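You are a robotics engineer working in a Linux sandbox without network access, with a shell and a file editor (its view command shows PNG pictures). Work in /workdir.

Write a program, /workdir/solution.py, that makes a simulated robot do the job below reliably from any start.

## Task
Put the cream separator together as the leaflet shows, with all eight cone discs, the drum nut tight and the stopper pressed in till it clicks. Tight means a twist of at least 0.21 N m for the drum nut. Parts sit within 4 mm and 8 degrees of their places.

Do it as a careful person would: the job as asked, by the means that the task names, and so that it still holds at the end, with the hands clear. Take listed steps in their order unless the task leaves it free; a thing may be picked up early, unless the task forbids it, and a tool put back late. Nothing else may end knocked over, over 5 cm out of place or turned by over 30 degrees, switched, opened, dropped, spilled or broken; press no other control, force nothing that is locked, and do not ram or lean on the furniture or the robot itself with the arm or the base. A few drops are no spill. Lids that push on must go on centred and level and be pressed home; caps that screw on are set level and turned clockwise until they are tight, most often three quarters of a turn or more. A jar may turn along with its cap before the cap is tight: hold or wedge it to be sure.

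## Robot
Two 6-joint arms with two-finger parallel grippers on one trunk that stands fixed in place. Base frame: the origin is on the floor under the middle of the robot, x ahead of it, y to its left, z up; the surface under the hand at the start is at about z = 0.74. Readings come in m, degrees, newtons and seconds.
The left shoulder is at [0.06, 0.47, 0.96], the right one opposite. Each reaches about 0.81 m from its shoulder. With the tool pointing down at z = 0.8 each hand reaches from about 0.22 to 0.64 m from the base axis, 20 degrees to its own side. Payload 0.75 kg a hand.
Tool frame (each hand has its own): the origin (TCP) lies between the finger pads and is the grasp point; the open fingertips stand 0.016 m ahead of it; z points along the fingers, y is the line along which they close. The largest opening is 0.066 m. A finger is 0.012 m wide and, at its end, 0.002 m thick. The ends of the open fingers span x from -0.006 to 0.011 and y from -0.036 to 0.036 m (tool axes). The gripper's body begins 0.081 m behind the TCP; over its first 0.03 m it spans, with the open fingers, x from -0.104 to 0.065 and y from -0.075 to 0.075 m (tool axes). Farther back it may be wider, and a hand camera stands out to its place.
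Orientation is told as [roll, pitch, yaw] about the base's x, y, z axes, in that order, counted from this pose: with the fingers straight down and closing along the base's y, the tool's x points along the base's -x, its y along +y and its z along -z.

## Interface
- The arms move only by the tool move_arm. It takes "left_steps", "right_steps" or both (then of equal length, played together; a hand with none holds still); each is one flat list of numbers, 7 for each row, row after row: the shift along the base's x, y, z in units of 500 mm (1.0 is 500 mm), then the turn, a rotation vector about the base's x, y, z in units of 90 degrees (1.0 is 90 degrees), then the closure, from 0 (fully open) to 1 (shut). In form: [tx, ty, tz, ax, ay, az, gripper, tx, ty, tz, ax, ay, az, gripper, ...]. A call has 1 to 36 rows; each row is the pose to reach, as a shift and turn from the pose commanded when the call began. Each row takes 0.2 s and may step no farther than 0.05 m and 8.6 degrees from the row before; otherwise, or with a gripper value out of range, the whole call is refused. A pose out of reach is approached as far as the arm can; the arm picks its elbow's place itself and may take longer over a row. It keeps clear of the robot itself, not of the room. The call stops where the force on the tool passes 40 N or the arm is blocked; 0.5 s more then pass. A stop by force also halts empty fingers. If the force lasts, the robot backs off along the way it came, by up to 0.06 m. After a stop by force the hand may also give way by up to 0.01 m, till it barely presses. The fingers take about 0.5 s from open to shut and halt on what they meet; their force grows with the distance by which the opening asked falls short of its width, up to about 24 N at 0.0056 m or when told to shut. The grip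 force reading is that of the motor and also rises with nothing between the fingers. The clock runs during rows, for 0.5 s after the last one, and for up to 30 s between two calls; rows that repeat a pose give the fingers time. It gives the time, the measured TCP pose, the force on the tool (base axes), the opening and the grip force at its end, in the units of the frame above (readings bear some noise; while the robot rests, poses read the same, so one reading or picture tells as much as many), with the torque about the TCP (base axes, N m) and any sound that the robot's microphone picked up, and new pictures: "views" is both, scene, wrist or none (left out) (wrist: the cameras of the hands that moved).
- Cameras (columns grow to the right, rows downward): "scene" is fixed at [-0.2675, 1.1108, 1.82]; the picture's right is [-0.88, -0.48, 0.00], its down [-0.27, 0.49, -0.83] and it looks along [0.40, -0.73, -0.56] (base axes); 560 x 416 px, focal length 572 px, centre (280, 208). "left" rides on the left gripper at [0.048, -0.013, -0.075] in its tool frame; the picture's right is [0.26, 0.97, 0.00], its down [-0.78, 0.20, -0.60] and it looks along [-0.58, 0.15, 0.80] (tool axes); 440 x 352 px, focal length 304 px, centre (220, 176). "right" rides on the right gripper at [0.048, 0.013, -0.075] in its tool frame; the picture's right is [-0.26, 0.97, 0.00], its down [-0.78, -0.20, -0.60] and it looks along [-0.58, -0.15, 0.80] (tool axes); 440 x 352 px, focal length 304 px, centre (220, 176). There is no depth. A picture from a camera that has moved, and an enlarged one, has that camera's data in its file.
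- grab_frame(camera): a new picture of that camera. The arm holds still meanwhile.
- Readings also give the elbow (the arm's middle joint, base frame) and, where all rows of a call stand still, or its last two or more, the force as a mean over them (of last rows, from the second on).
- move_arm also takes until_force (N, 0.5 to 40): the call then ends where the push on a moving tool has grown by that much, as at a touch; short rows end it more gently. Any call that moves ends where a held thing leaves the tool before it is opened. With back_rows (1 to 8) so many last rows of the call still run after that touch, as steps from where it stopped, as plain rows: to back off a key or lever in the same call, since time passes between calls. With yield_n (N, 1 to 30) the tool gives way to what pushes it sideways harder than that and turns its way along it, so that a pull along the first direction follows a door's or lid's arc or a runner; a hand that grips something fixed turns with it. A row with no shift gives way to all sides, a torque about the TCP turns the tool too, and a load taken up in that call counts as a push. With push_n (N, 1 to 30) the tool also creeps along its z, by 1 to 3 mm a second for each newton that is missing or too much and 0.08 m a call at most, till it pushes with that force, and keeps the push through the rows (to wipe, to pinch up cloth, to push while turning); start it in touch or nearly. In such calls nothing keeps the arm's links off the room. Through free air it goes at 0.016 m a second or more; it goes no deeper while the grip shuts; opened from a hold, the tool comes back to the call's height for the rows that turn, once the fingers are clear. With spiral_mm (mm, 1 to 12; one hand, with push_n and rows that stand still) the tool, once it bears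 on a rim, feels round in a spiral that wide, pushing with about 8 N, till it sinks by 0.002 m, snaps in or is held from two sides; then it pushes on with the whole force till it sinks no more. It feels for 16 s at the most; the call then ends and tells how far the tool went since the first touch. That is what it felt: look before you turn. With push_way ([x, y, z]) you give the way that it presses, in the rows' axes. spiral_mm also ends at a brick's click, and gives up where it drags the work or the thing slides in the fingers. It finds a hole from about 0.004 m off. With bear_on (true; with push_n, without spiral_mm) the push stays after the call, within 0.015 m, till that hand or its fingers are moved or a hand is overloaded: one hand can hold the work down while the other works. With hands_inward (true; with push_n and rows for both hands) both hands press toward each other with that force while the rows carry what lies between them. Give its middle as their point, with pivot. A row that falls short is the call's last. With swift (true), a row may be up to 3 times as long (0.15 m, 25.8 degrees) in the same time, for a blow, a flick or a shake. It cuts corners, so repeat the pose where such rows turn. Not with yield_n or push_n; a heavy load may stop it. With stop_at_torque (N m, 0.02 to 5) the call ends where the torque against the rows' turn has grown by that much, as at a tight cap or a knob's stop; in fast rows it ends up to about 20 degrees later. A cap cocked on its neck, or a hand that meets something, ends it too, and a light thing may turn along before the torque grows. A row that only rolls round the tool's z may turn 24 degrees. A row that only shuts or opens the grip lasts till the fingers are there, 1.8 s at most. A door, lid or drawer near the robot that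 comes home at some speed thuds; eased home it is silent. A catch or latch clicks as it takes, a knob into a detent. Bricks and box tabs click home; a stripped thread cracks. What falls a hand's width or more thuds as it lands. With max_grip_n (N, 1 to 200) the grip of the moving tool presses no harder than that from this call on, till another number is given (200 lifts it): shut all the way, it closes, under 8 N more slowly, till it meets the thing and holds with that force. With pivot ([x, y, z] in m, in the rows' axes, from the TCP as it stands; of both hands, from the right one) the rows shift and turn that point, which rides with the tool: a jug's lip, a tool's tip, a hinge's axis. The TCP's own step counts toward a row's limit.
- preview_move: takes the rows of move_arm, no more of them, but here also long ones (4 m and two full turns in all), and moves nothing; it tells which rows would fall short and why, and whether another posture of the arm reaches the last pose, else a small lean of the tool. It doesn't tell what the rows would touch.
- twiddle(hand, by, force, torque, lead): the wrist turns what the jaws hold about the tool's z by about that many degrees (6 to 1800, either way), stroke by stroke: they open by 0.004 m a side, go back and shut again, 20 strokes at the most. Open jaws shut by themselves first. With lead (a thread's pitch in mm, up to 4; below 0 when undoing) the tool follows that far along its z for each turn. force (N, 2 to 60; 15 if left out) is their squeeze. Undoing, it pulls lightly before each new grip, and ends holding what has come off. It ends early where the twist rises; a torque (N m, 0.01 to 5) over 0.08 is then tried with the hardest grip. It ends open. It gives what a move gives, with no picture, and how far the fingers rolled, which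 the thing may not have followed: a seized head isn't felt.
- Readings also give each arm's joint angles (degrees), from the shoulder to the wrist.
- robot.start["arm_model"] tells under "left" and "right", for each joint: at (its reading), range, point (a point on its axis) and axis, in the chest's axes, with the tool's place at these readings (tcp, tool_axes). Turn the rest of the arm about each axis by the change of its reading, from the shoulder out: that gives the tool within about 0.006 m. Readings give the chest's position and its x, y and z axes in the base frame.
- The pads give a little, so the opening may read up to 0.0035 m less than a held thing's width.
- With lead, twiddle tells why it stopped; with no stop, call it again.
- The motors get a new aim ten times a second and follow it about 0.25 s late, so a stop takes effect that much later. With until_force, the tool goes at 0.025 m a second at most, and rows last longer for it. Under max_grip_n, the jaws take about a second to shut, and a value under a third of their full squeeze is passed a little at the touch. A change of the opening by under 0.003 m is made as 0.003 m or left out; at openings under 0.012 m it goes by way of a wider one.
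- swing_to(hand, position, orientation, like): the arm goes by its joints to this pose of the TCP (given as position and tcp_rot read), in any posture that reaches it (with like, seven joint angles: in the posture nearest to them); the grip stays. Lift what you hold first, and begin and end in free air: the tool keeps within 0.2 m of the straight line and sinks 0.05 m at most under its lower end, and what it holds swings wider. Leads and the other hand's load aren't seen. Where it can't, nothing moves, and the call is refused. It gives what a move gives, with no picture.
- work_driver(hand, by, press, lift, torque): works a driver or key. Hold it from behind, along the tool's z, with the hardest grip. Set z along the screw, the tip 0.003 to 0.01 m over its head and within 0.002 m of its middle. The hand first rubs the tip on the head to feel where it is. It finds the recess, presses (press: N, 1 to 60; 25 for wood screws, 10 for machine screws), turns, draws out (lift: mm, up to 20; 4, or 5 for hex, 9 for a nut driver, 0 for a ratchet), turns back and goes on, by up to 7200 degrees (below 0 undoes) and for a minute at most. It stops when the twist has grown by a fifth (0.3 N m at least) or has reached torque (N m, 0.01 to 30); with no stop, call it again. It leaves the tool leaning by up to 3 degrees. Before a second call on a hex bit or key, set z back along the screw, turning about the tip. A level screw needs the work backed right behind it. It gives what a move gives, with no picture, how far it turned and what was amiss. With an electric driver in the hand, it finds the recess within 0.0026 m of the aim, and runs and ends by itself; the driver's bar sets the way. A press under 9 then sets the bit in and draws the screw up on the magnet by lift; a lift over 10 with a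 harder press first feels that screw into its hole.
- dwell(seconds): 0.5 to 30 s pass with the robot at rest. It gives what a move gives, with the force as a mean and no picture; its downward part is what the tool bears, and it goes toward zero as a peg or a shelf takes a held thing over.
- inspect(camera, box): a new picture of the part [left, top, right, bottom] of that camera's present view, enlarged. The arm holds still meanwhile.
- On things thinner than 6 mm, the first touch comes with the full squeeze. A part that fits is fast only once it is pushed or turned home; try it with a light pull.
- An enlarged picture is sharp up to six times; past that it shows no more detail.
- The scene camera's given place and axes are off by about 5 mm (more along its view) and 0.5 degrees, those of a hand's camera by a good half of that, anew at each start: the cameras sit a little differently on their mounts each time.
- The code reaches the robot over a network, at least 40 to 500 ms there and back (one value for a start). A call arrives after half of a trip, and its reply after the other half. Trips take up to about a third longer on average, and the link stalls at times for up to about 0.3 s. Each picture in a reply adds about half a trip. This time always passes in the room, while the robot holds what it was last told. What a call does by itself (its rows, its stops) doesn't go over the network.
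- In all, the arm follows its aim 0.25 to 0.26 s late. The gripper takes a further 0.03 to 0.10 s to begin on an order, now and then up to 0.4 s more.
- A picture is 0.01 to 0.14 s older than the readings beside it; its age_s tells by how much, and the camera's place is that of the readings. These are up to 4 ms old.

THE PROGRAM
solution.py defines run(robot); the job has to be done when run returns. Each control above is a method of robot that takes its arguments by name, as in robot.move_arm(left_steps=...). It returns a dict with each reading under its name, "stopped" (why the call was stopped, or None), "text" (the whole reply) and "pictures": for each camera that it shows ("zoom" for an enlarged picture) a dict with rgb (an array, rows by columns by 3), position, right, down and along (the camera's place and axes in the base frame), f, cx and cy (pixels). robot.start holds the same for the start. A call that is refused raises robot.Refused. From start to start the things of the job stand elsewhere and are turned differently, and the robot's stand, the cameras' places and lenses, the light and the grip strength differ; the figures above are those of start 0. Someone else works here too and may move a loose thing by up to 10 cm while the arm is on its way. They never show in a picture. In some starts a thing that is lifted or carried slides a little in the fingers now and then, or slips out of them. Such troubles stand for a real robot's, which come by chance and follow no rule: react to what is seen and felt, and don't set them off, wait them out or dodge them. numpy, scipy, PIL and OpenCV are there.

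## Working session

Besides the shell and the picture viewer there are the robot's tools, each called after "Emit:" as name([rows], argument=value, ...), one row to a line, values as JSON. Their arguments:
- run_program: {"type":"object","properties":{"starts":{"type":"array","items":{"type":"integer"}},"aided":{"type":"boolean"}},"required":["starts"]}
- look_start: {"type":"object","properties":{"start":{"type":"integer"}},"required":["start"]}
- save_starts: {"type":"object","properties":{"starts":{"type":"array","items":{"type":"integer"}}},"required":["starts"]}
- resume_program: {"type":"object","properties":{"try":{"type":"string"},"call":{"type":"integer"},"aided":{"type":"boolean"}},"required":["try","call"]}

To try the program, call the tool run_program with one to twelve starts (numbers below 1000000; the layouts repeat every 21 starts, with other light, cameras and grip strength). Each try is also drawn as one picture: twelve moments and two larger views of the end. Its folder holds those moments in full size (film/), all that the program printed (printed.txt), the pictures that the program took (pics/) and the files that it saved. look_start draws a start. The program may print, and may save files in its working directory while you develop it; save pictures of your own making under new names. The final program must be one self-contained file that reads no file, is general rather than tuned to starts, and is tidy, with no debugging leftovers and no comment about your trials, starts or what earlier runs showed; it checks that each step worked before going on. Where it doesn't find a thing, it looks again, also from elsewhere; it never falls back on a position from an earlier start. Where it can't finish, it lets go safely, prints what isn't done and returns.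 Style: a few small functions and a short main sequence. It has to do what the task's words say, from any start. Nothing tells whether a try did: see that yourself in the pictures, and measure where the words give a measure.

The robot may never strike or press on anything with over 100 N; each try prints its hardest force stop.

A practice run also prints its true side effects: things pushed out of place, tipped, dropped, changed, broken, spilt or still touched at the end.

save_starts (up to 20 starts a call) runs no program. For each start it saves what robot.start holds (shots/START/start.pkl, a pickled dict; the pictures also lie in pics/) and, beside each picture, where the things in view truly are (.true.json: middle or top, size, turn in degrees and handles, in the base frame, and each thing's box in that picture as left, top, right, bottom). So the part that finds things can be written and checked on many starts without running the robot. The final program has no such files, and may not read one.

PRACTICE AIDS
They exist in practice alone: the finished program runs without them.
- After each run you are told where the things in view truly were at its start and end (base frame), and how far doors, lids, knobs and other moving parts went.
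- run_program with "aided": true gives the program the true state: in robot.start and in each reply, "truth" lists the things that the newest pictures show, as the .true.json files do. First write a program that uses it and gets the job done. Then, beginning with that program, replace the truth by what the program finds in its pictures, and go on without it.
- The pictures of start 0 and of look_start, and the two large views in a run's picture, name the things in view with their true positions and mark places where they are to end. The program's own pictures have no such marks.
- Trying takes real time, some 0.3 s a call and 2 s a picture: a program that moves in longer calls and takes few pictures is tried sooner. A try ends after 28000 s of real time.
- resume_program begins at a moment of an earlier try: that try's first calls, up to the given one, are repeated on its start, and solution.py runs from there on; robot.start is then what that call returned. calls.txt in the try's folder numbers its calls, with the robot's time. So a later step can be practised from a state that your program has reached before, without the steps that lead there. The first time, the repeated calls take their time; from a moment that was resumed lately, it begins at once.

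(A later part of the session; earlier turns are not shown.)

```bash
cd /workdir; cat src/f_plan.py src/g_bench.py
```

```text
# ---------------------------------------------------------------- keeping clear

def brick(*spans):
    return solid(np.array(list(itertools.product(*spans))) * MM)


HAND = [brick((-25, 25), (-75, 75), (-100, -76)), brick((20, 68), (-30, 30), (-100, -65)),
        brick((-106, -20), (-30, 30), (-145, -95)), brick((-32, 32), (-35, 35), (-235, -95))]
PLATFORM = np.array([[x, y, 0.84] for x in (0.177, 0.15, 0.12, 0.09) for y in np.arange(-0.9, 0.9, 0.015)])


def distances(bodies, points):
    return np.array([(planes[:, :3] @ points.T + planes[:, 3:]).max(axis=0).min(initial=0.1) for _, planes in bodies])


def room(arm, joints, gap, points, load=(), own=np.zeros((0, 3))):
    """How far the fingers and their load, and how far hand and forearm are from the points and the table."""
    _, places, tool = chain(joints + arm.belief.mean[arm.zero], arm.shoulder)
    points = apply(inverse(tool), np.vstack([points, own]))
    foreign = np.arange(len(points)) < len(points) - len(own)
    sizes = np.einsum("ij,ij->i", points, points)
    tips = distances(fingers(round(gap, 3)), points[foreign & (sizes < 0.11 ** 2)])
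    tips = np.concatenate([tips, distances(load, points[sizes < 0.22 ** 2])])
    floor = [apply(tool, corners)[:, 2].min() - TABLE - 10 * MM for corners, _ in HAND]
    body = np.minimum(distances(HAND, points[(sizes < 0.27 ** 2) & (points[:, 2] < -0.03)]), floor)
    wrist, elbow = apply(inverse(tool), places[[3, 2]])
    far = points[points[:, 2] < -0.08] - wrist
    along = np.clip(far @ (elbow - wrist) / 0.3 ** 2, 0, 1)
    forearm = np.linalg.norm(far - np.outer(along, elbow - wrist), axis=1).min(initial=0.2) - 0.05
    return tips, np.append(body, forearm)


def clearance(arm, joints, gap, points, load=()):
    return min(part.min() for part in room(arm, joints, gap, points, load))


def strain(joints):
    """A cost that grows towards the joints' limits."""
    slack = np.minimum(joints - LOWEST, HIGHEST - joints)
    return np.sum((3 * DEG / (slack + 2 * DEG)) ** 2) + 0.1 * joints[3] ** 2 + 0.02 / joints[4] ** 2 if slack.min() > 0 else np.inf


def crowding(tips, body):
    """A cost that grows as the hand nears things."""
    if tips[:2].min() < -1 * MM or tips[2:].min() < 2 * MM or body.min() < 3 * MM:
        return np.inf
    return np.sum((3 * MM / (tips + 3 * MM)) ** 2) + np.sum((12 * MM / body) ** 2)


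def detours(arm, goal, lowest):
    """Pairs of postures to pass on the way to the goal: ever higher over its ends, then scattered about those."""
    levels, chance = np.arange(lowest, 1.3, 0.04), np.random.default_rng(0)
    for level, scatter in [*zip(levels, 0 * levels), *zip(chance.choice(levels, 150), np.linspace(3, 20, 150) * DEG)]:
        stops = [arm.raised(end, level) if arm.tool(end)[2, 3] < level else end for end in (arm.joints, goal)]
        stops += scatter * chance.standard_normal((2, 6)) * [1, 0.7, 0.7, 1, 1, 4]
        yield np.clip(stops, np.minimum(LOWEST, [arm.joints, goal]), np.maximum(HIGHEST, [arm.joints, goal]))


def route(arm, goal, points, load=()):
    """Rows to the goal that keep clear of the points; near its ends the way may be as narrow as it is there."""
    def space(joints):
        return np.append(np.concatenate(room(arm, joints, arm.gap, points, load)), arm.tool(joints)[2, 3] - TABLE)

    def shortfall(joints):
        ways = [np.linalg.norm(arm.tool(joints)[:3, 3] - end[:3, 3]) + 0.1 * np.linalg.norm(turn_between(arm.tool(joints), end))
                for end in ends]
        needed = np.min([np.minimum(gap - 3 * MM + 0.2 * way, 30 * MM) for gap, way in zip(gaps, ways)], axis=0)
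        return max(((needed - space(joints)) / (np.maximum(needed, 0) + 6 * MM)).max(), 0)

    ends, gaps = [arm.tool(), arm.tool(goal)], [space(arm.joints), space(goal)]
    hang = max([0, *(-(corners @ ends[0][2, :3]).min() for corners, _ in load)])
    far = np.linalg.norm((ends[1] - ends[0])[:2, 3]) > 0.1
    best, least = None, 0.5
    for stops in detours(arm, goal, TABLE + 0.13 + hang if far else min(end[2, 3] for end in ends)):
        stops = [arm.joints, *stops, goal]
        rows = [row for start, end in zip(stops, stops[1:]) if np.any(start != end) for row in arm.sweep(start, end)]
        if all(shortfall(row) < least for row in rows[::4] + rows):
            best, least = rows, max(map(shortfall, rows), default=0) - 0.05
        if least < 0.05:
            break
    if best is None:
        raise Trouble(f"the {arm.name} arm has no clear way")
    return best


# ---------------------------------------------------------------- choosing a hold

TILTS = np.array([-55, -48, -40, -30, -20, -10, 0, 10, 20, 30, 38, 45, 50, 55]) * DEG
AZIMUTHS = np.arange(0, 360, 12) * DEG


def hand_on(kind, tilt, side, azimuth):
    """The tool's pose from the foot of a part that it holds; side tells which wall a pinch takes."""
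    radius, height = kind.grip[:2]
    return (frame(rotation=turn(azimuth * Z)) @ frame((0, side * radius, height), pointing(0, tilt))
            @ frame(-pinch(kind)))


def opening(kind):
    return min(kind.grip[3] + 16 * MM, FULL_GAP)


def hold_costs(arm, kind, stance, lift, gap, points, slant=0.0):
    """The cost of each hold (tilt, side, azimuth) on a part that stands like that and is lifted off its place."""
    costs = np.full((len(TILTS), 2, len(AZIMUTHS)), np.inf)
    own = apply(stance, kind.skin[np.hypot(*kind.skin[:, :2].T) < kind.radius + MM])
    points = points[np.linalg.norm(points - stance[:3, 3], axis=1) < 0.55]
    for (i, tilt), (j, side), (k, azimuth) in itertools.product(
            enumerate(TILTS + slant), enumerate((1, -1) if kind.grip[0] else (1,)), enumerate(AZIMUTHS)):
        pose = stance @ hand_on(kind, tilt, side, azimuth)
        if within_limits(solve(pose, arm.shoulder) + [0, 0, 8 * DEG, 0, 0, 0]):
            low, high = arm.joints_for(pose), arm.joints_for(nudged(pose, lift * Z))
            tip_unseen = kind.height > 5 * kind.radius and tilt > 15 * DEG
            cost = max(strain(low), strain(high)) + 0.4 * tilt ** 2 + 0.02 * low[5] ** 2 + tip_unseen
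            if cost < np.inf:
                costs[i, j, k] = cost + crowding(*room(arm, low, gap, points, own=own))
    return costs


def best_hold(taking, putting, turned=None, pipe=None):
    """The least cost of taking and putting, with its tilt, side and both azimuths.

    The hand keeps away from a pipe that points that way, and turns by as much as the part is to be turned.
    """
    if pipe is not None:
        taking = np.where(np.abs(wrap(AZIMUTHS + np.array([[90], [-90]]) * DEG - pipe)) < 30 * DEG, np.inf, taking)
    total = taking[..., :, None] + putting[..., None, :]
    if turned is not None:
        total = np.where(np.abs(wrap(AZIMUTHS - AZIMUTHS[:, None] - turned)) > AZIMUTHS[1] * 0.51, np.inf, total)
    i, j, take, put = np.unravel_index(total.argmin(), total.shape)
    return total.min(), TILTS[i], (1, -1)[j], AZIMUTHS[take], AZIMUTHS[put]


# ---------------------------------------------------------------- the bench

SURVEY = {"right": [(70, 0.24, -15), (44, 0.24, -15), (18, 0.24, -15), (-8, 0.24, -15), (-34, 0.24, -15),
                    (-28, 0.5, 0), (-6, 0.5, 0), (16, 0.5, 0), (38, 0.5, 0), (60, 0.5, 0),
                    (45, 0.57, 30, 150), (20, 0.57, 30, 150), (-5, 0.57, 30, 150)],
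          "left": [(-15, 0.24, -15), (-42, 0.24, -15), (-70, 0.24, -15), (-70, 0.5, 0), (-50, 0.5, 0), (-30, 0.5, 0),
                   (-10, 0.5, 0), (-25, 0.55, 30, -150), (-50, 0.55, 30, -150)]}
BOARD = 12 * MM
PARKED = {"right": (-30, 0.25, 0), "left": (20, 0.25, 0)}
LOOSE = ["bowl", "skim milk spout", "cream spout", "float chamber", "drum base", "drum hood", "sealing ring",
         "disc carrier", "necked disc", *["cone disc"] * 8, "float", "stopper", "drum nut"]


def posture(arm, waist, radius, tilt, roll=0):
    """Joint readings with the tool well over the table, at a radius from the shoulder."""
    position = arm.shoulder + radius * heading(waist * DEG) + 0.07 * Z
    return solve(frame(position, pointing(waist * DEG, tilt * DEG)), arm.shoulder) + [0, 0, 0, 0, 0, roll * DEG]


class Bench:
    """The two arms and what they know of the table."""

    def __init__(self, robot):
        self.belief = Filter()
        self.right, self.left = self.arms = [Arm(robot, name, self.belief) for name in ("right", "left")]
        self.things, self.stack = [], []

    def named(self, name):
        return [thing for thing in self.things if thing.name == name and thing not in self.stack]

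    def points(self, without=None):
        """All that the arms keep clear of; the tower is given a wide berth."""
        skins = [thing.skin() for thing in self.things if thing is not without and not thing.holder]
        return np.vstack([PLATFORM, *skins, *(apply(part.pose(), part.kind.berth) for part in self.stack)])

    def go(self, arm, goal):
        """Takes an arm to these joint readings, with the other one out of its way."""
        other = self.left if arm is self.right else self.right
        parked = posture(other, *PARKED[other.name])
        for mover, joints in ((other, parked), (arm, goal)):
            if mover is arm or np.abs(mover.joints - joints).max() > 15 * DEG:
                load = [solid(apply(thing.local(), thing.kind.skin[::3])) for thing in self.things
                        if thing.holder is mover]
                if not any(mover.play(route(mover, joints, self.points(), load)) for _ in range(3)):
                    raise Trouble(f"the {mover.name} arm does not reach")

    def park(self):
        """Opens the hands and takes them away from the work."""
        for arm in self.arms:
            with contextlib.suppress(Trouble):
                arm.grip(FULL_GAP)
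                self.go(arm, posture(arm, *PARKED[arm.name]))

    def picture(self, arm):
        arm.stay(views="wrist")
        return View(arm, arm.reply["pictures"][arm.name])

    def measure(self, view, thing, least=0.4):
        """Fits a thing in a view and learns from the fit if it is a good one."""
        fit = Fit(view, thing, self.things)
        if fit.good(least):
            fit.accept()
        return fit

    def look(self, arm, thing, shift, spin):
        """Takes a picture, brings all in it up to date, and tells whether a thing is there.

        It may have moved by shift (mm) and spin (degrees), and is sought further off before it is given up.
        """
        view = self.picture(arm)
        for other in self.things:
            if other is not thing and other.kind.rims and not other.holder and view.faces(other):
                fit = self.measure(view, other, 0.5)
                other.missed = fit.support < 0.12 if fit.size > 250 else other.missed
        shift, spin, thing.missed = np.array(shift), np.array(spin), False
        thing.doubt(0.3 * shift, 0.3 * spin)
        fit, factor = seek(view, thing, self.things, shift, spin), 1
        if not fit.good(0.5):
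            further = seek(view, thing, self.things, 3.5 * shift, 3.5 * spin)
            fit, factor = (further, 3.5) if further.clarity() > 1.2 * fit.clarity() else (fit, 1)
        thing.doubt(0.4 * factor * shift, 0.4 * factor * spin)
        fit = Fit(view, thing, self.things, guess=fit)
        if fit.good(0.3):
            fit.accept()
        return fit.good(0.3)

    def calibrate(self, arm, views):
        """Finds how the camera sits on the hand from where it shows the fingers."""
        still = np.median([view.rgb for view in views], axis=0).astype(np.uint8)
        view = View(arm, dict(arm.reply["pictures"][arm.name], rgb=still))
        view.fingers = []
        for side in (1, -1, 1, -1):
            finger = Thing("finger", np.eye(4), self.belief)
            finger.holder, finger.rods = arm, finger_rods(arm.gap, side)
            self.measure(view, finger)

    def tour(self, arm, aside=0):
        views, points = [], self.points()
        for waist, *rest in SURVEY[arm.name]:
            joints = posture(arm, waist - aside * arm.side, *rest)
            if clearance(arm, joints, FULL_GAP, points) < 22 * MM:
                continue
            self.go(arm, joints)
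            views.append(self.picture(arm))
        return views

    def survey(self):
        """Finds all parts; for one that is not in the pictures it goes round again, a little to the side."""
        views = []
        for arm in self.arms:
            views += self.tour(arm)
            self.calibrate(arm, [view for view in views if view.arm is arm])
        for name in ["housing"] + LOOSE:
            thing = Thing(name, np.eye(4), self.belief)
            if not self.find(thing, views, [thing.kind.rest]):
                views += [view for arm in self.arms for view in self.tour(arm, 10)]
                if not self.find(thing, views, [thing.kind.rest]):
                    raise Trouble(f"the {name} was not found")
        self.stack = self.named("housing")

    def viewpoints(self, arm, point, distance):
        """Clear postures that show a point from about so far, each unlike the ones before it."""
        points, options = self.points(), []
        for tilt, azimuth, factor in itertools.product(TILTS[2:], AZIMUTHS[::2], (0.8, 1, 1.3, 1.7)):
            rotation = pointing(azimuth, tilt)
            sight = rotation @ unit(np.array([-0.4, -0.08 * arm.side, 0.9]))
            pose = frame(point - factor * distance * sight - rotation @ arm.lens[:3, 3], rotation)
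            joints = solve(pose, arm.shoulder) - arm.belief.mean[arm.zero]
            cost = abs(factor - 1) + 3 * (sight[2] + 0.85) ** 2 + 0.3 * np.abs(joints - arm.joints).sum()
            options.append((cost + strain(joints), sight, joints))
        sights = []
        for cost, sight, joints in sorted(options, key=lambda option: option[0]):
            if cost < np.inf and all(sight @ other < np.cos(22 * DEG) for other in sights):
                if clearance(arm, joints, FULL_GAP, points) > 22 * MM:
                    sights.append(sight)
                    yield joints

    def nearest_arm(self, point):
        return min(self.arms, key=lambda arm: np.linalg.norm(point - arm.shoulder))

    def inspect(self, thing, shift=(2.5, 2.5, 4), spin=(6, 6, 3)):
        """Looks at a thing from nearby, and tells whether it is about where it should be."""
        arm = self.nearest_arm(thing.place())
        for joints in itertools.islice(self.viewpoints(arm, thing.place() + 0.7 * thing.kind.height * Z, 0.2), 3):
            self.go(arm, joints)
            if self.look(arm, thing, shift, spin):
                return True
        return False

    def search(self, thing):
        """Looks for a thing that is not where it was: round about first, then all over the table."""
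        point, views = np.append(thing.place()[:2], TABLE), []
        near = self.nearest_arm(point)
        for joints in itertools.islice(self.viewpoints(near, point, 0.3), 4):
            self.go(near, joints)
            views.append(self.picture(near))
        for arm, aside in ((None, 0), *itertools.product(self.arms, (0, 10))):
            views += self.tour(arm, aside) if arm else []
            if self.find(thing, views, {thing.kind.rest, 0, BOARD}) and self.inspect(thing, (3, 3, 3), (3, 3, 3)):
                return
        raise Trouble(f"the {thing.name} was not found")

    def guesses(self, thing, views, level, count=8):
        """Distinct free places where the views may show a thing, the likeliest first."""
        found, chosen, kind = [], [], thing.kind
        taken = [(other.place()[:2], other.kind.radius) for other in self.things if other.kind.paint]
        for view in views:
            for score, place in peaks(view, kind, TABLE + level):
                thing.base = frame(place)
                if (all(np.hypot(*(place[:2] - at)) > radius + kind.radius - 10 * MM for at, radius in taken)
                        and view.shows(place + circle(*kind.profile[kind.rims[0]], 12), self.things).any()):
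                    found.append((score * (0.3 + view.painted(thing, ())), place, view))
        for _, place, view in sorted(found, key=lambda guess: -guess[0]):
            if len(chosen) < count and all(np.linalg.norm(place - other) > 15 * MM for other, _ in chosen):
                chosen.append((place, view))
        return chosen

    def stand_under(self, thing):
        """The stand that a thing is on, by its level: a known one or a new one."""
        if not thing.kind.stand or abs(thing.level() - thing.kind.rest) > 4 * MM:
            return None
        stand = Thing(thing.kind.stand, frame([*thing.place()[:2], TABLE]), Filter())
        return next((other for other in self.named(stand.name) if np.linalg.norm(other.place() - stand.place()) < 0.02), stand)

    def likeness(self, thing, place, view, views):
        """How well all views bear out that a thing stands at the place where one of them seems to show it."""
        thing.suppose(frame(place), (4, 4, 0.5))
        others = [*self.things, self.stand_under(thing)]
        fits = [Fit(other, thing, others) for other in views if other.faces(thing)]
        support = sum(fit.support * fit.size for fit in fits) / (sum(fit.size for fit in fits) + 30)
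        return support * (0.5 + 0.5 * view.painted(thing, self.things))

    def find(self, thing, views, levels):
        """Searches the views for a thing at these levels and, if it is there, adds it to what is known."""
        self.things = [other for other in self.things if other is not thing]
        thing.suppose(np.eye(4), (0, 0, 0))
        thing.rods = []
        rated = [(self.likeness(thing, *guess, views), *guess)
                 for level in levels for guess in self.guesses(thing, views, level)]
        likeness, place, first = max(rated, key=lambda guess: guess[0], default=(0, None, None))
        if likeness < 0.3:
            return False
        thing.suppose(frame(place), (20, 20, 0.5))
        thing.stand = self.stand_under(thing)
        new = [thing] + [thing.stand] * (thing.stand not in [None, *self.things])
        self.things += new
        views = [view for view in views if view.faces(thing) and view is not first]
        self.measure(first, thing)
        self.measure_all(views, thing)
        for stand in new[1:]:
            stand.belief, stand.slots = self.belief, self.belief.add(np.zeros(6))
            stand.suppose(frame([*thing.place()[:2], TABLE]), (1.5, 1.5, 0.5))
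        for part in new:
            if part.kind.rods:
                self.orient(part, [first, *views])
        return True

    def measure_all(self, views, thing):
        """Learns from several views of a thing, the clearest first."""
        clarity = {view: Fit(view, thing, self.things).clarity() for view in views}
        while clarity:
            fit = Fit(max(clarity, key=clarity.get), thing, self.things)
            clarity[fit.view] = fit.clarity()
            if clarity[fit.view] == max(clarity.values()) and clarity.pop(fit.view) > 0.15 and fit.good():
                fit.accept()

    def orient(self, thing, views):
        """Finds how a thing with straight edges or a pipe is turned."""
        def merit(yaw):
            thing.base, total = frame(place, turn(yaw * Z)), 0
            for view in views:
                points, steps = view.outline(thing, (), functools.partial(rod_edges, thing.kind.rods))
                if len(points):
                    pixels, normals, lengths = view.normals(points, steps, view.camera())
                    total += lengths @ (view.agreement(pixels[:, None] + NEARBY, normals).max(axis=1) - 0.3)
            return total

        place, thing.rods = thing.place(), thing.kind.rods
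        thing.suppose(frame(place), (0, 0, 0))
        thing.suppose(frame(place, turn(max(np.arange(0, 360, 3) * DEG, key=merit) * Z)), (1, 1, 0.3), (0.2, 0.2, 3))
        self.measure_all(views, thing)
```

```bash
cd /workdir; cat src/h_plan.py src/i_work.py
```

```text
# ---------------------------------------------------------------- planning a move

@dataclass
class Place:
    """Where a part is to go: onto the axis of another. Heights are those of the part's foot over the table."""
    anchor: Thing
    seat: float
    top: float = 0          # of what it has to clear on the way there
    entry: float = 0        # where the close fit begins
    release: float = 0      # where it is let go, if the fingers do not follow it to its seat
    yaw: float = None       # of its pipe
    twist: float = 0        # by how much the hand has to turn it there
    slant: float = 0        # by how much it is tipped to go in with one edge first
    fasten: object = None   # what makes it fast

    def at(self, level):
        pose = self.anchor.pose()
        return pose[:3, 3] + pose[:3, 2] * (TABLE + level - pose[2, 3])

    def aside(self, thing):
        return np.linalg.norm(thing.place() - self.at(thing.level()))

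    def has(self, thing):
        """Whether a thing is at this place, if not yet in it."""
        return self.aside(thing) < 15 * MM and self.seat - 5 * MM < thing.level() < max(self.top, self.seat) + 15 * MM

    def seats(self, thing):
        turned = 0 if self.yaw is None else abs(wrap(thing.yaw() - self.yaw))
        return self.aside(thing) < 3.5 * MM and abs(thing.highest() - self.seat) < 4.5 * MM and turned < 5 * DEG


@dataclass
class Hold:
    """How an arm takes a part to a place."""
    cost: float
    tilt: float
    side: int
    taking: float
    putting: float
    arm: Arm
    place: Place


HOVER, EASY, HARD = 22 * MM, 5, 7


def headroom(kind):
    """How far over its grip the hand has its fingertips well clear of a part."""
    return kind.height - kind.grip[1] + kind.grip[2] + HOVER


def mark(point):
    return Thing("mark", frame([*point[:2], TABLE]), Filter())


def place_on(stand, kind):
    return Place(stand, kind.rest, stand.kind.height, stand.kind.height - 16 * MM if stand.name == "peg" else stand.kind.height)


def taking_costs(bench, thing, stance=None):
    """For each arm, the costs of the holds on a thing where it is."""
    stance, points = thing.stance() if stance is None else stance, bench.points(without=thing)
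    return {arm: hold_costs(arm, thing.kind, stance, headroom(thing.kind), opening(thing.kind), points)
            for arm in bench.arms}


def putting_costs(bench, thing, place):
    """For each arm, the costs of the holds on a thing at a place."""
    kind, low, points = thing.kind, place.release or place.seat, bench.points(without=thing)
    lift, gap = max(place.top + HOVER - low, headroom(kind)), min(kind.grip[3] + 8 * MM, FULL_GAP)
    costs = {arm: hold_costs(arm, kind, frame(place.at(low)), lift, gap, points, place.slant) for arm in bench.arms}
    return {arm: np.max([np.roll(cost, shift, axis=2) for shift in range(round(place.twist / AZIMUTHS[1]) + 1)], axis=0)
            for arm, cost in costs.items()}


def cheapest(holds):
    return min(holds, key=lambda hold: hold.cost, default=Hold(np.inf, *[None] * 6))


def either_arm(taking, putting, place, pipe=None, turned=None):
    turned = turned if pipe is None else place.yaw - pipe
    return cheapest(Hold(*best_hold(taking[arm], putting[arm], turned, pipe), arm, place) for arm in taking)


def resting_places(bench, thing, count=4):
    """Free places to put a thing down, within the best reach of the arms."""
    def awkward(point):
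        reach = [np.hypot(*(point - arm.shoulder)[:2]) for arm in bench.arms]
        return max(reach) if thing.place()[1] > bench.stack[0].place()[1] else abs(reach[0] - 0.42)

    if thing.kind.stand:
        taken = [other.stand for other in bench.things if other is not thing]
        stands = [stand for stand in bench.named(thing.kind.stand) if stand not in taken]
        return [place_on(stand, thing.kind) for stand in sorted(stands, key=lambda stand: awkward(stand.place()))[:count]]
    points, spots = bench.points(without=thing)[::3, :2], []
    width = np.hypot(*thing.kind.skin[:, :2].T).max()
    grid = [np.array([x, y, TABLE]) for x in np.arange(0.28, 0.57, 0.02) for y in np.arange(-0.75, 0.35, 0.02)]
    free = [(np.linalg.norm(points - spot[:2], axis=1).min() - width, spot) for spot in grid]
    for _, spot in sorted(((awkward(spot) - 2 * min(gap, 0.09), spot) for gap, spot in free if gap > 0.04),
                          key=lambda option: option[0]):
        if len(spots) < count and all(np.linalg.norm(spot - other) > 0.05 for other in spots):
            spots.append(spot)
    return [Place(mark(spot), 0) for spot in spots]


def relay(bench, later, thing, place):
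    """The best hold for putting a thing down where it can be taken on to its place when the bench is as it is later."""
    pipe, holds = None if place.yaw is None else thing.yaw(), []
    taking, putting = taking_costs(bench, thing), putting_costs(later, thing, place)
    for stop in resting_places(bench, thing):
        resting, retaking = putting_costs(bench, thing, stop), taking_costs(later, thing, frame(stop.at(stop.seat)))
        for stop.yaw in [None] if pipe is None else AZIMUTHS:
            holds.append(either_arm(taking, resting, dataclasses.replace(stop), pipe))
            holds[-1].cost += 3 + either_arm(retaking, putting, place, stop.yaw).cost
    return cheapest(holds)


def plan(bench, thing, place):
    """The best hold for taking a thing to its place or, if there is no easy one, to a place on the way there."""
    pipe, turned = None if place.yaw is None else thing.yaw(), 0 if place.has(thing) else None
    direct = either_arm(taking_costs(bench, thing), putting_costs(bench, thing, place), place, pipe, turned)
    return direct if direct.cost < EASY else cheapest([direct, relay(bench, bench, thing, place)])


def plan_push(bench, later, thing, rod):
    """The best hold on the stopper for pushing a thing to where it can be taken later, and that push."""
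    def free(start, way, radius):
        return all(np.linalg.norm(points - (start + part * way)[:2], axis=1).min() > radius + 6 * MM
                   for part in (0.25, 0.5, 0.75, 1))

    radius, level = next(low for low, high in zip(thing.kind.profile, thing.kind.profile[1:])
                         if low[0] == high[0] and high[1] - low[1] > 10 * MM)
    points, centre, options = bench.points(without=thing)[:, :2], thing.place(), []
    taking = taking_costs(bench, rod)
    for direction in map(heading, AZIMUTHS[::2]):
        start = centre - (radius + 13 * MM) * direction
        for length in np.array([35, 60, 90, 120]) * MM:
            goal, way = centre + length * direction, (min(length, 60 * MM) + 7 * MM) * direction
            if goal[0] > max(centre[0], 0.68) or not free(start, way, 6 * MM) or not free(centre, goal - centre, thing.kind.radius):
                break
            onward = min(costs.min() for costs in taking_costs(later, thing, frame(goal)).values())
            if onward < HARD:
                places = [Place(mark(point), level + 4 * MM, thing.kind.height) for point in (start, start + way)]
                first, last = (putting_costs(bench, rod, place) for place in places)
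                hold = either_arm(taking, {arm: np.maximum(first[arm], last[arm]) for arm in first}, places[0])
                hold.cost += onward + 50 * length
                options.append((hold, way))
    return min(options, key=lambda option: option[0].cost, default=(cheapest([]), None))


# ---------------------------------------------------------------- handling

STAGE = 12 * MM
PECKS = [0 * X] * 2 + [radius * MM * heading(2.4 * i) for i, radius in enumerate(np.linspace(1, 3, 10))]


def take(bench, thing, hold):
    """Grips a thing."""
    def grasp(height=0.0):
        pose = thing.stance() @ hand_on(kind, hold.tilt, hold.side, hold.taking)
        tips = apply(pose, np.vstack([finger_section(kind.grip[3], side, 0) for side in (1, -1)]))
        return nudged(pose, (height + max(TABLE - tips[:, 2].min(), 0)) * Z)

    def check(shift):
        if not bench.look(arm, thing, shift, (0.5, 0.5, 3)):
            raise Trouble(f"the {thing.name} is not where it was")

    arm, kind = hold.arm, thing.kind
    arm.grip(FULL_GAP)
    bench.go(arm, arm.joints_for(grasp(headroom(kind))))
    check((4, 4, 0.5))
    arm.closure = 1 - opening(kind) / FULL_GAP
    for height in (headroom(kind) - HOVER + 5 * MM, 0):
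        arm.straight(grasp(height), step=8 * MM)
        arm.settle(grasp(height), (PAD, 0, TIP), 1 * MM, 2 * MM)
    check((2, 2, 0.5))
    arm.settle(grasp(), (PAD, 0, TIP), 1 * MM, 0.8 * MM)
    arm.grip(0)
    if abs(arm.gap - kind.grip[3] + 1.2 * MM) > min(3 * MM, 0.45 * kind.grip[3]):
        raise Trouble(f"the fingers missed the {thing.name}")
    centred = grasp() @ nudged(np.eye(4), (inverse(grasp()) @ arm.tool())[:3, 3] * [1, 0, 1])
    thing.suppose(inverse(frame(centred[:3, 3], arm.tool()[:3, :3])) @ thing.pose(), (0.7, 0.5, 0.7), (1, 1, 1), arm)


def measure_held(bench, thing):
    if thing.holder.gap < 0.4 * thing.kind.grip[3]:
        raise Trouble(f"the {thing.name} has slipped out")
    bench.look(thing.holder, thing, (1.5, 0.6, 2.5), (2.5, 4, 6 if thing.kind.grip[0] else 2))


def tool_for(thing, hold, level, offset=0 * X):
    """The tool's pose that has the held thing upright over its place, with the foot at this level."""
    local = thing.local()
    rotation = hand_on(thing.kind, hold.tilt, hold.side, hold.putting)[:3, :3]
    rotation = turn(np.cross(rotation @ local[:3, 2], Z)) @ rotation
    if hold.place.yaw is not None:
        rotation = turn((hold.place.yaw - bearing(rotation @ local[:3, 0])) * Z) @ rotation
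    rotation = turn(hold.place.slant * heading(hold.putting - np.pi / 2)) @ rotation
    return frame(hold.place.at(level) + offset - rotation @ local[:3, 3], rotation)


def twist(thing, hold, angle, level, **options):
    """Turns the held thing clockwise about its axis, aiming its foot at a level."""
    path, rows = [], max(round(abs(angle) / (5 * DEG)), 1)
    for _ in range(rows):
        hold.putting -= angle / rows
        path.append(hold.arm.joints_for(tool_for(thing, hold, level)))
    hold.arm.play(path, touching=True, **options)


def descend(thing, hold, goal, offset=0 * X, press=0.0):
    """Lets a held thing down to a level in short stages, or till it catches."""
    arm = hold.arm
    while thing.level() > goal + 2 * MM:
        arm.settle(tool_for(thing, hold, thing.level(), offset), thing.local()[:3, 3], upward=3 * MM, tries=2)
        level = thing.level()
        aim = max(level - STAGE, goal - press)
        arm.straight(tool_for(thing, hold, aim, offset), step=4 * MM)
        if level - thing.level() < 0.3 * (level - aim):
            return


def bring(bench, thing, hold):
    """Lifts a gripped thing and carries it to just over where its close fit begins."""
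    arm, place = hold.arm, hold.place
    if place.has(thing):
        arm.straight(tool_for(thing, hold, thing.highest() + 1 * MM + thing.kind.radius * place.slant), step=3 * MM)
        return
    around = [other.level() + other.kind.height for other in bench.things
              if other is not thing and np.linalg.norm((other.place() - thing.place())[:2]) < 0.03]
    arm.rise(arm.tool()[2, 3] + max([thing.level(), *around]) - thing.level() + HOVER)
    thing.stand = None
    measure_held(bench, thing)
    bench.go(arm, arm.joints_for(tool_for(thing, hold, place.top + HOVER)))
    measure_held(bench, thing)
    arm.straight(tool_for(thing, hold, place.top + 4 * MM + 0.5 * thing.kind.radius * place.slant), step=6 * MM)
    descend(thing, hold, max(place.entry, place.seat) + 3 * MM)


def lower(bench, thing, hold):
    """Lets a held thing down into its place. Where it catches, it is lifted a little and tried again just beside."""
    arm, place = hold.arm, hold.place
    goal = place.release or place.seat
    for offset in PECKS:
        measure_held(bench, thing)
        arm.settle(tool_for(thing, hold, thing.level(), offset), thing.local()[:3, 3], 0.5 * MM, 2.5 * MM, tries=6)
        descend(thing, hold, goal, offset, (1 if place.release else 4) * MM)
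        if place.twist and not place.fasten:
            find_key(thing, hold)
        arm.ease()
        measure_held(bench, thing)
        if thing.highest() < goal + 4.5 * MM:
            return
        arm.straight(tool_for(thing, hold, thing.highest() + 4 * MM, offset), step=4 * MM)
    raise Trouble(f"the {thing.name} does not go into its place")


def nest(bench, thing, hold):
    """Dips the ring's low edge into the drum base and draws it up against the wall, which centres it."""
    arm, place, uphill = hold.arm, hold.place, heading(hold.putting)
    measure_held(bench, thing)
    for shift, level in ((3, thing.level()), (3, place.release), (-4.5, place.release)):
        arm.straight(tool_for(thing, hold, level, shift * MM * uphill), step=3 * MM)
        arm.settle(tool_for(thing, hold, level, shift * MM * uphill), pinch(thing.kind), 0.7 * MM, 1 * MM, tries=3)


def find_key(thing, hold):
    """Turns the drum base on the square spindle till it drops."""
    start, seat = hold.putting, hold.place.seat
    while thing.level() > seat + 4 * MM and start - hold.putting < hold.place.twist:
        twist(thing, hold, 16 * DEG, seat)
    if thing.level() > seat + 4 * MM:
        twist(thing, hold, hold.putting - start, hold.place.top + 4 * MM)
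    elif hold.putting != start:
        twist(thing, hold, -8 * DEG, seat - 5 * MM)


def tighten(bench, thing, hold):
    """Screws the nut down stroke by stroke till, down on the hood, it stops the hand twice or the fingers only slip."""
    arm, place, start, stops, down = hold.arm, hold.place, hold.putting, 0, 0
    for _ in range(50):
        twist(thing, hold, place.twist, max(thing.level() - 3 * MM, place.seat - 2 * MM), stop_at_torque=0.27)
        level = thing.level()
        stops += bool(arm.reply["stopped"]) and level < place.seat + 2 * MM
        down += level < place.seat + 1 * MM
        if stops == 2 or down == 14:
            return
        hold.putting += wrap(bearing(arm.tool()[:3, 1]) - np.pi / 2 - hold.putting)
        arm.straight(tool_for(thing, hold, level + 0.5 * MM), touching=True)
        arm.grip(arm.gap + 11 * MM)
        twist(thing, hold, hold.putting - start, level)
        arm.settle(tool_for(thing, hold, level), thing.local()[:3, 3], upward=0.8 * MM)
        arm.grip(0)
        bench.look(arm, thing, (1, 0.5, 2), (1, 1, 1))
    raise Trouble("the drum nut does not get tight")


def press(bench, thing, hold):
    """Pushes the stopper down till it clicks: in the fingers or, if they slip on it, with their tips on its knob."""
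    arm, top = hold.arm, thing.kind.height * Z
    pose = tool_for(thing, hold, hold.place.seat)
    if arm.bear_down(pose, thing.local()[:3, 3]):
        return
    let_go(arm, thing, hold.place.seat + thing.kind.height - 10 * MM)
    expect(thing, hold.place)
    if bench.look(arm, thing, (1, 1, 1), (5, 5, 1)) and thing.lean() < 5 * DEG:
        tip = np.array([PAD, 0, TIP]) - 4 * MM * np.sign(hold.tilt) * -X
        pose[:3, 3] += apply(thing.pose(), top) - apply(pose, tip)
        arm.grip(8 * MM)
        arm.straight(nudged(pose, 3 * MM * Z), step=4 * MM)
        arm.settle(nudged(pose, 3 * MM * Z), tip)
        if arm.bear_down(pose, tip):
            return
    raise Trouble("the stopper does not click")


def let_go(arm, thing, level):
    """Opens the fingers a little and lifts them to a level before they open fully."""
    arm.ease()
    if arm.closure == 1:
        arm.grip(min(arm.gap + 10 * MM, FULL_GAP))
    thing.suppose(thing.pose(), (0.5, 0.5, 0.5), (0.3, 0.3, 2))
    arm.rise(TABLE + level + 35 * MM)
    arm.grip(FULL_GAP)


def put(bench, thing, hold):
    """Carries a gripped thing to its place, sets it in and lets go."""
    place = hold.place
    bring(bench, thing, hold)
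    (nest if place.slant else lower)(bench, thing, hold)
    if place.fasten:
        place.fasten(bench, thing, hold)
    let_go(hold.arm, thing, max(place.top, place.seat + thing.kind.height))
    expect(thing, place)


def expect(thing, place):
    thing.suppose(frame(place.at(place.seat), turn(thing.yaw() * Z)), (0.5, 0.5, 0.5), (0.3, 0.3, 2))
    thing.stand = place.anchor if place.anchor.name == thing.kind.stand else None


def way_back(thing, hold):
    """The hold that returns a thing to where it is now."""
    place = place_on(thing.stand, thing.kind) if thing.stand else Place(mark(thing.place()), thing.level(), thing.level())
    return dataclasses.replace(hold, place=place, putting=hold.taking)


def move(bench, thing, hold, work=None):
    """Takes a thing to the hold's place, or works with it and puts it back, and tells whether that went as planned.

    Either way the hands are empty afterwards, and the thing has been seen where it then is.
    """
    arm, back, done = hold.arm, way_back(thing, hold), False
    try:
        take(bench, thing, hold)
        if work:
            bring(bench, thing, hold)
            work()
        put(bench, thing, back if work else hold)
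        done = True
    except Trouble as trouble:
        print(trouble)
        if thing.holder and arm.gap > 0.4 * thing.kind.grip[3] and not hold.place.has(thing):
            with contextlib.suppress(Trouble):
                put(bench, thing, back)
        let_go(arm, thing, max(arm.tool()[2, 3] - TABLE + 20 * MM, thing.level() + thing.kind.height))
        below = [place for place in (hold.place, back.place) if place.aside(thing) < 30 * MM]
        expect(thing, [*below, Place(mark(thing.place()), 0)][0])
    seat = thing.level()
    if not bench.inspect(thing) or (thing.level() < seat - 2.3 * MM and not done):
        bench.search(thing)
    return done


def push(bench, later, thing):
    """Pushes a thing that no hand can get at along the table, with the stopper as a rod."""
    def stroke():
        arm, level = hold.arm, hold.place.seat
        arm.settle(tool_for(rod, hold, level), rod.local()[:3, 3], upward=1 * MM)
        arm.straight(tool_for(rod, hold, level, way), step=3 * MM)
        thing.suppose(nudged(thing.pose(), way - 7 * MM * unit(way)), (3, 3, 0.5))
        arm.straight(tool_for(rod, hold, level, way - 6 * MM * unit(way)), step=3 * MM)
        arm.straight(tool_for(rod, hold, hold.place.top + HOVER, way - 6 * MM * unit(way)))

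    rod = bench.named("stopper")[0]
    hold, way = plan_push(bench, later, thing, rod)
    if hold.cost == np.inf or rod is thing:
        return False
    move(bench, rod, hold, stroke)
    if not bench.inspect(thing, (6, 6, 0.5), (0.3, 0.3, 10)):
        bench.search(thing)
    return True
```

```bash
cd /workdir; cat src/j_job.py; cat dev/r1.py dev/r7.py dev/mk.sh dev/wrap.py; cat dev/dry.py
```

```text
# ---------------------------------------------------------------- the job

@dataclass
class Step:
    """A step of the leaflet, in mm over the table and degrees from the crank's side; the fields are those of a place."""
    name: str
    onto: str
    entry: float
    seat: float
    release: float = 0
    yaw: float = None
    twist: float = 0
    slant: float = 0
    fasten: object = None

    def part(self, bench):
        return min(bench.named(self.name), key=lambda part: np.linalg.norm(part.place() - bench.right.shoulder))

    def place(self, bench):
        anchor = next(part for part in bench.stack if part.name == self.onto)
        top = max(part.level() + part.kind.height for part in bench.stack)
        yaw = None if self.yaw is None else bench.stack[0].yaw() + self.yaw * DEG
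        return Place(anchor, self.seat * MM, top, self.entry * MM, self.release * MM, yaw, self.twist * DEG,
                     self.slant * DEG, self.fasten)


DRUM = [Step("drum base", "housing", 122, 110.3, twist=108),
        Step("sealing ring", "drum base", 143, 118, 133.5, slant=20),
        Step("disc carrier", "drum base", 192, 118),
        *[Step("cone disc", "drum base", 163, 122 + 4 * i, max(138, 128 + 4 * i)) for i in range(8)],
        Step("necked disc", "drum base", 163, 154),
        Step("drum hood", "drum base", 135, 122),
        Step("drum nut", "drum base", 206, 197.5, 201, twist=72, fasten=tighten)]
COVERS = [Step("skim milk spout", "housing", 125, 114, yaw=125),
          Step("cream spout", "skim milk spout", 194, 186, yaw=-125),
          Step("float chamber", "cream spout", 219, 211.7),
          Step("float", "float chamber", 236, 224, 232),
          Step("bowl", "float chamber", 253, 245.5),
          Step("stopper", "bowl", 276, 255, 268, fasten=press)]


def foreseen(bench, steps):
    """The bench as it will be after these steps."""
    later = copy.copy(bench)
    for step in steps:
        part, place = step.part(later), step.place(later)
        seated = Thing(step.name, frame(place.at(place.seat), turn((place.yaw or 0) * Z)), Filter())
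        later.things, later.stack = [seated, *(thing for thing in later.things if thing is not part)], [*later.stack, seated]
    return later


def make_way(bench, steps, bearable):
    """Moves those parts to better places that would be hard to bring once the stack has grown."""
    for index, step in enumerate(steps):
        thing = step.part(bench)
        for _ in range(0 if thing.kind.stand else 4):
            later = foreseen(bench, steps[:index])
            waiting = plan(later, thing, step.place(later)).cost
            if waiting < bearable:
                break
            hold = relay(bench, later, thing, step.place(later))
            if hold.cost < min(waiting, 2 * HARD):
                move(bench, thing, hold)
            elif waiting < 2 * HARD or not push(bench, later, thing):
                break


def assemble(bench, step):
    """Puts a part in its place, and goes on till it is seen to sit there."""
    for thing in [thing for thing in bench.things if thing.missed and thing not in bench.stack]:
        if not bench.inspect(thing):
            bench.search(thing)
    thing, place, fast = step.part(bench), step.place(bench), not step.fasten
    for _ in range(8):
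        hold = plan(bench, thing, place)
        if hold.cost < np.inf:
            fast |= move(bench, thing, hold) and hold.place is place
        elif not place.has(thing) and not push(bench, bench, thing):
            break
        if fast and (place.seats(thing) or place.has(thing) and hold.cost == np.inf):
            bench.stack.append(thing)
            return
    raise Trouble(f"the {thing.name} is not in its place")


def run(robot):
    bench = Bench(robot)
    try:
        bench.survey()
        for steps in (DRUM, COVERS):
            make_way(bench, steps)
            for step in steps:
                assemble(bench, step)
    except Trouble as trouble:
        print("Not finished:", trouble)
    bench.park()
def run(robot):
    bench,first=devstart(robot)
    try:
        if first is None:
            bench.survey();first=FIRST
            for t in bench.things: log(t.name,t.place().round(4).tolist(),round(bearing(t.pose()[:3,0])/DEG))
        for i in range(first,LAST):
            checkpoint(bench,i,i);log('STEP',i,STEPS[i].name)
            if i in (0,14): make_way(bench,COVERS if i else DRUM)
            assemble(bench,STEPS[i])
        checkpoint(bench,LAST,LAST);log('ALL DONE')
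    except Trouble as e: log('GAVE UP',e)
    bench.park()
_po=Step.place
def _pl(s,bench):
    p=_po(s,bench);p.top=max(p.top,0.209);return p
Step.place=_pl
def run(robot):
    bench,first=devstart(robot)
    try:
        if first is None:
            bench.survey();first=FIRST
            for t in bench.things: log(t.name,t.place().round(4).tolist(),round(bearing(t.pose()[:3,0])/DEG))
        for i in range(first,LAST):
            checkpoint(bench,i,i);log('STEP',i,STEPS[i].name)
            if i in (0,14): make_way(bench,COVERS if i else DRUM)
            assemble(bench,STEPS[i])
        checkpoint(bench,LAST,LAST);log('ALL DONE')
    except Trouble as e: log('GAVE UP',e)
    bench.park()
#!/bin/bash
# mk.sh runfile LAST [try tag]
cd /workdir
{ cat src/*.py; echo; echo "DRAW=${DRAW:-True};LAST=$2;FIRST=${FIRST:-0}"; if [ -n "$3" ]; then echo "RESUME='$(ls -d /workdir/runs/$3*)/ck_$4.pkl'"; else echo "RESUME=None"; fi; cat dev/wrap.py dev/$1.py; } > solution.py
python3 -m py_compile solution.py
[ -n "$3" ] && grep -h "CHECKPOINT $4 " runs/$3*/log.txt; ls -d runs/$3* | tail -1

# ---- development wrapper
import pickle,time,os,sys,io
np.set_printoptions(precision=1,suppress=True,linewidth=200)
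_L=open('log.txt','w');_N=[0];_T0=time.time();_VIEWS=[];_B=[None];_SEEN=set()
def log(*a): print(f'[{_N[0]}]',*a,file=_L,flush=True)
TN={'necked top disc':'necked disc','milk float':'float','milk tank':'bowl','tank stopper':'stopper'}
class _Robot:
    def __init__(s,r): s.r=r;s.start=r.start;s.Refused=r.Refused
    def __getattr__(s,n):
        f=getattr(s.r,n)
        def g(**k):
            _N[0]+=1
            try: rep=f(**k)
            except Exception as e:
                log('REFUSED',n,e);raise
            if k.get('push_n'): log('PUSH',k['push_n'],rep['right_position'],rep['right_ft_force'],rep['right_finger_gap'],[t['foot_top_z'] for t in rep.get('truth',[]) if 'stopper' in t['name']])
            if rep.get('stopped'): log('STOPPED',rep['stopped'])
            for key in rep:
                if 'sound' in key or 'heard' in key: log('SOUND',rep[key])
            t=' | '.join(l for l in rep['text'].split('\n') if l and not l.startswith(('left_','right_','chest','time_s','truth','picture','right joints','left joints')))
            if t not in _SEEN or any(w in t for w in('click','thud','crack','short')): _SEEN.add(t);log('TEXT',t[:400])
            return rep
        return g
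class _P(pickle.Pickler):
    def persistent_id(s,o):
        if isinstance(o,_Robot): return ('robot',)
        if isinstance(o,Kind): return ('kind',[n for n,k in KINDS.items() if k is o][0])
        if isinstance(o,type) and o.__name__ in('Bench','Arm','Thing','Filter','Hold','Step','Place','View','Fit'): return ('cls',o.__name__)
    def reducer_override(s,o):
        if type(o).__name__ in('Bench','Arm','Thing','Filter','Hold','Step','Place','View','Fit'):
            d=dict(o.__dict__)
            if 'reply' in d: d['reply']={k:v for k,v in d['reply'].items() if k!='pictures'}
            return object.__new__,(type(o),),d
        return NotImplemented
def _load(f,robot):
    class U(pickle.Unpickler):
        def persistent_load(s,p): return robot if p[0]=='robot' else KINDS[p[1]] if p[0]=='kind' else globals()[p[1]]
    r=U(open(f,'rb')).load()
    for t in r[0].things: t.__dict__.setdefault('missed',False)
    return r
def checkpoint(bench,tag,extra=None):
    pickle.dump(_SAG,open('sag.pkl','wb'))
    _P(open(f'ck_{tag}.pkl','wb')).dump((bench,_N[0],extra));log('CHECKPOINT',tag,f'{time.time()-_T0:.0f}s')
def _draw(view,things,scale=2):
    im=cv2.resize(view.rgb[...,::-1],None,fx=scale,fy=scale,interpolation=cv2.INTER_CUBIC).copy()
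    for t in things:
        if not t.kind.rims or not view.faces(t): continue
        P,_=view.outline(t,things)
        for u in view.project(P,view.camera())[::2]: cv2.circle(im,tuple(int(x) for x in np.round(((u+.5)*scale-.5)*16)),28 if t.holder else 18,(255,255,0) if t.holder else (0,255,0),-1,cv2.LINE_AA,4)
    return im
def _wrap(cls,name):
    def deco(w):
        f=getattr(cls,name) if cls else globals()[name]
        g=lambda *a,**k: w(f,*a,**k)
        if cls: setattr(cls,name,g)
        else: globals()[name]=g
    return deco
def _tilt(R): return np.array([R[0,2],R[1,2]])/DEG
def _rel(bench,t):
    p=t.pose();return f'{t.name} rel {((p[:3,3]-[*bench.stack[0].place()[:2],TABLE])/MM).round(1)} lean {_tilt(p).round(1)}' if bench.stack else ''
@_wrap(Bench,'measure')
def _(f,b,view,thing,*a,**k):
    fit=f(b,view,thing,*a,**k);_VIEWS.append((thing,fit));return fit
_CUR=[None]
@_wrap(Bench,'picture')
def _(f,b,arm):
    v=f(b,arm);_LV[0]=v
    if DRAW and _CUR[0]: _P(open(f'v_{_N[0]:04d}.pkl','wb')).dump((b,arm,arm.reply['pictures'][arm.name],*_CUR[0]))
    return v
_LV=[None]
@_wrap(Bench,'look')
def _(f,b,arm,thing,*a,**k):
    _VIEWS.clear();_CUR[0]=(thing,a);p0=thing.local();ok=f(b,arm,thing,*a,**k);_CUR[0]=None;view=_LV[0];fit=Fit(view,thing,b.things)
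    ch=np.concatenate([thing.local()[:3,3]-p0[:3,3],turn_between(p0,thing.local())])
    log('  look',arm.name[0],'held' if thing.holder else 'free','' if ok else 'BAD',f'sup {fit.support:.2f}/{fit.size:.0f} ch',(ch*[1e3,1e3,1e3,57,57,57]).round(1),_rel(b,thing),'|',' '.join(f'{t.name.split()[-1][:4]}:{x.support:.2f}/{x.size:.0f}/{x.surprise:.0f}' for t,x in _VIEWS if x.size>100 and not x.good(.5)))
    tr=arm.reply.get('truth')
    if tr:
        c=[t for t in tr if TN.get(t['name'],t['name'])==thing.name]
        if c:
            t=min(c,key=lambda t:np.linalg.norm(t['centre']-thing.place()-thing.kind.height/2*Z));log('     truth',t['centre'],t['foot_top_z'],'yaw',t['yaw'],'tilt',t['tilt'],'est',(thing.place()+thing.pose()[:3,2]*thing.kind.height/2).round(4).tolist(),round(thing.yaw()/DEG))
    if DRAW: cv2.imwrite(f'look_{_N[0]:04d}.jpg',_draw(view,b.things),[1,88])
    return ok
def print(*a,**k):
    if k.get('file') or _L is sys.stdout: return __import__('builtins').print(*a,**k)
    log('TROUBLE',*a)
@_wrap(Bench,'search')
def _(f,b,t): log(' SEARCH',t.name,t.place().round(3).tolist());r=f(b,t);log(' FOUND',t.name,t.place().round(3).tolist());return r
@_wrap(Bench,'likeness')
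def _(f,b,t,place,*a):
    r=f(b,t,place,*a)
    if b.stack and r>.2: log('  likeness',place.round(3).tolist(),round(r,2))
    return r
@_wrap(None,'move')
def _(f,b,t,h,*a):
    log(' MOVE',t.name,t.place().round(3).tolist(),h.arm.name,f'cost {h.cost:.1f} tilt {h.tilt/DEG:.0f} side {h.side} az {h.taking/DEG:.0f} {h.putting/DEG:.0f} to {h.place.anchor.name} {h.place.anchor.place()[:2].round(3).tolist()}');r=f(b,t,h,*a)
    log(' MOVED',r,_rel(b,t),f'yaw {(t.yaw()-b.stack[0].yaw())/DEG:.0f} aside {h.place.aside(t)/MM:.1f} over {(t.highest()-h.place.seat)/MM:.1f}');return r
@_wrap(Arm,'settle')
def _(f,arm,pose,point=(0,0,0),*a,**k):
    e=lambda: (apply(arm.tool(),np.array(point))-apply(pose,np.array(point)))/MM
    e0=e();n=_N[0];r=f(arm,pose,point,*a,**k);log('  settle',e0,'->',e(),'rot',turn_between(pose,arm.tool())/DEG,'calls',_N[0]-n,'F',arm.reply[arm.name+'_ft_force']);return r
@_wrap(Arm,'straight')
def _(f,arm,pose,*a,**k):
    r=f(arm,pose,*a,**k);log('  straight to z',round((pose[2,3]-TABLE)/MM,1),'err',(arm.tool()[:3,3]-pose[:3,3])/MM,'F',arm.reply[arm.name+'_ft_force'],'gap',round(arm.gap/MM,1),_held(arm));return r
@_wrap(Arm,'bear_down')
def _(f,arm,pose,point):
    s0=arm.send
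    def send(*a,**k):
        r=s0(*a,**k);log('   PRESS at',(apply(arm.tool(),point)-apply(pose,point))/MM,'rot',turn_between(pose,arm.tool())/DEG,'F',arm.reply[arm.name+'_ft_force'],'gap',round(arm.gap/MM,1));return r
    arm.send=send
    try: return f(arm,pose,point)
    finally: del arm.send
@_wrap(Arm,'grip')
def _(f,arm,gap,*a,**k):
    p=arm.tool()[:3,3];r=f(arm,gap,*a,**k);log('  grip',round(gap/MM,1),'->',round(arm.gap/MM,1),arm.reply[arm.name+'_finger_force'],'moved',(arm.tool()[:3,3]-p)/MM);return r
@_wrap(Bench,'go')
def _(f,b,arm,goal,*a,**k):
    t=time.time();r=f(b,arm,goal,*a,**k);log('  go',arm.name,(goal/DEG).round(),'err',(arm.tool()[:3,3]-arm.tool(goal)[:3,3])/MM,f'{time.time()-t:.1f}s');return r
def _held(arm):
    return ' '.join(f'foot {t.level()/MM:.1f}' for t in (_B[0].things if _B[0] else []) if t.holder is arm)
@_wrap(None,'twist')
def _(f,thing,hold,*a,**k):
    r=f(thing,hold,*a,**k);arm=hold.arm;log('  twist az',round(hold.putting/DEG),'got',round(bearing(-arm.tool()[:3,0])/DEG),_held(arm),'F',arm.reply[arm.name+'_ft_force'],'M',arm.reply[arm.name+'_moment']);return r
_SAG=[]
@_wrap(Arm,'play')
def _(f,arm,path,*a,**k):
    j0=arm.joints;r=f(arm,path,*a,**k);_SAG.append((arm.name,arm.aim,arm.joints,path[-1]-path[max(-4,-len(path))],path[-1]-j0));return r
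STEPS=DRUM+COVERS
def devstart(robot):
    robot=_Robot(robot)
    if RESUME:
        bench,_N[0],extra=_load(RESUME,robot)
        pass
    else: bench,extra=Bench(robot),None
    _B[0]=bench
    return bench,extra
@_wrap(Bench,'tour')
def _(f,b,arm,*a):
    vs=f(b,arm,*a);_TOUR.extend((arm.name,v.joints,v.pic) for v in vs);pickle.dump((arm.robot.start,_TOUR),open('tour.pkl','wb'));return vs
_TOUR=[]
@_wrap(View,'__init__')
def _(f,v,arm,picture): f(v,arm,picture);v.pic=picture
exec(open('/workdir/dev/ld.py').read())
log=lambda *a:0
RT=[]
def goto(b,arm,goal,what,load=()):
    t0=time.time()
    other=b.left if arm is b.right else b.right;other.joints=posture(other,*PARKED[other.name])
    try:
        rows=route(arm,goal,b.points(),load)
        c=min(room(arm,r,arm.gap,b.points(),load)[1].min() for r in rows)
        if time.time()-t0>2.5 or c<5*MM: print('      slow/tight route',what,f'{time.time()-t0:.1f}s rows {len(rows)} body {c/MM:.0f}')
    except Trouble as e: print('      NO ROUTE',what,(arm.joints/DEG).round(),(goal/DEG).round())
    arm.joints=goal
def move(b,t,h,work=None):
    if work: return
    if h.place.anchor not in b.stack or h.cost>4: print('  ',t.name,t.place()[:2].round(2).tolist(),h.arm.name,f'cost {h.cost:.1f} tilt {h.tilt/DEG:.0f} az {h.taking/DEG:.0f} {h.putting/DEG:.0f} to {h.place.anchor.name}',h.place.anchor.place()[:2].round(2).tolist()) if t.name!='cone disc' or h.cost>8 else 0
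    if ROUTES:
        arm,k,pl=h.arm,t.kind,h.place;g=t.stance()@hand_on(k,h.tilt,h.side,h.taking);arm.gap=FULL_GAP
        goto(b,arm,arm.joints_for(nudged(g,headroom(k)*Z)),'to '+t.name)
        t.suppose(inverse(g)@t.pose(),(0,0,0),(0,0,0),arm);arm.gap=k.grip[3];arm.joints=arm.raised(arm.joints_for(g),g[2,3]+HOVER+(t.stand.kind.height-k.rest if t.stand else 0))
        goto(b,arm,arm.joints_for(tool_for(t,h,pl.top+HOVER)),'with '+t.name,[solid(apply(t.local(),k.skin[::3]))])
        j=arm.joints_for(tool_for(t,h,pl.release or pl.seat));arm.joints=arm.raised(j,TABLE+max(pl.top,pl.seat+k.height)+35*MM);arm.gap=FULL_GAP
    t.suppose(frame((0,0,0),turn((h.place.yaw or 0)*Z)),(0,0,0));expect(t,h.place)
    if ROUTES:
        arm=b.nearest_arm(t.place())
        j=next(b.viewpoints(arm,t.place()+.7*k.height*Z,.2),None)
        if j is None: print('      NO VIEW',t.name)
        else: goto(b,arm,j,'view '+t.name)
    return True
def push(b,later,t):
    t0=time.time();h,way=plan_push(b,later,t,b.named('stopper')[0])
    if way is None or h.cost==np.inf: print('   NO PUSH',t.name);return False
    print('   push',t.name,t.place()[:2].round(2).tolist(),(way[:2]/MM).round(),f'cost {h.cost:.1f} tilt {h.tilt/DEG:.0f} az {h.taking/DEG:.0f} {h.putting/DEG:.0f} {time.time()-t0:.0f}s');t.suppose(nudged(t.pose(),way-7*MM*unit(way)),(0,0,0));return True
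ROUTES=not os.environ.get('NOROUTE')
for tr in sys.argv[1:]:
    b=ld(tr,'ck_0')[0];t0=time.time();print('==',tr,'housing',b.stack[0].place().round(3).tolist(),flush=True)
    for steps,ahead,limit in ((DRUM,DRUM+COVERS,2*HARD-3),(COVERS,COVERS,EASY)):
        make_way(b,ahead,limit);print('   --')
        for s in steps:
            try: assemble(b,s)
            except Trouble as e: print('   FAIL',e);t=s.part(b);expect(t,s.place(b));b.stack.append(t)
    print(f'   {time.time()-t0:.0f}s',flush=True)
```

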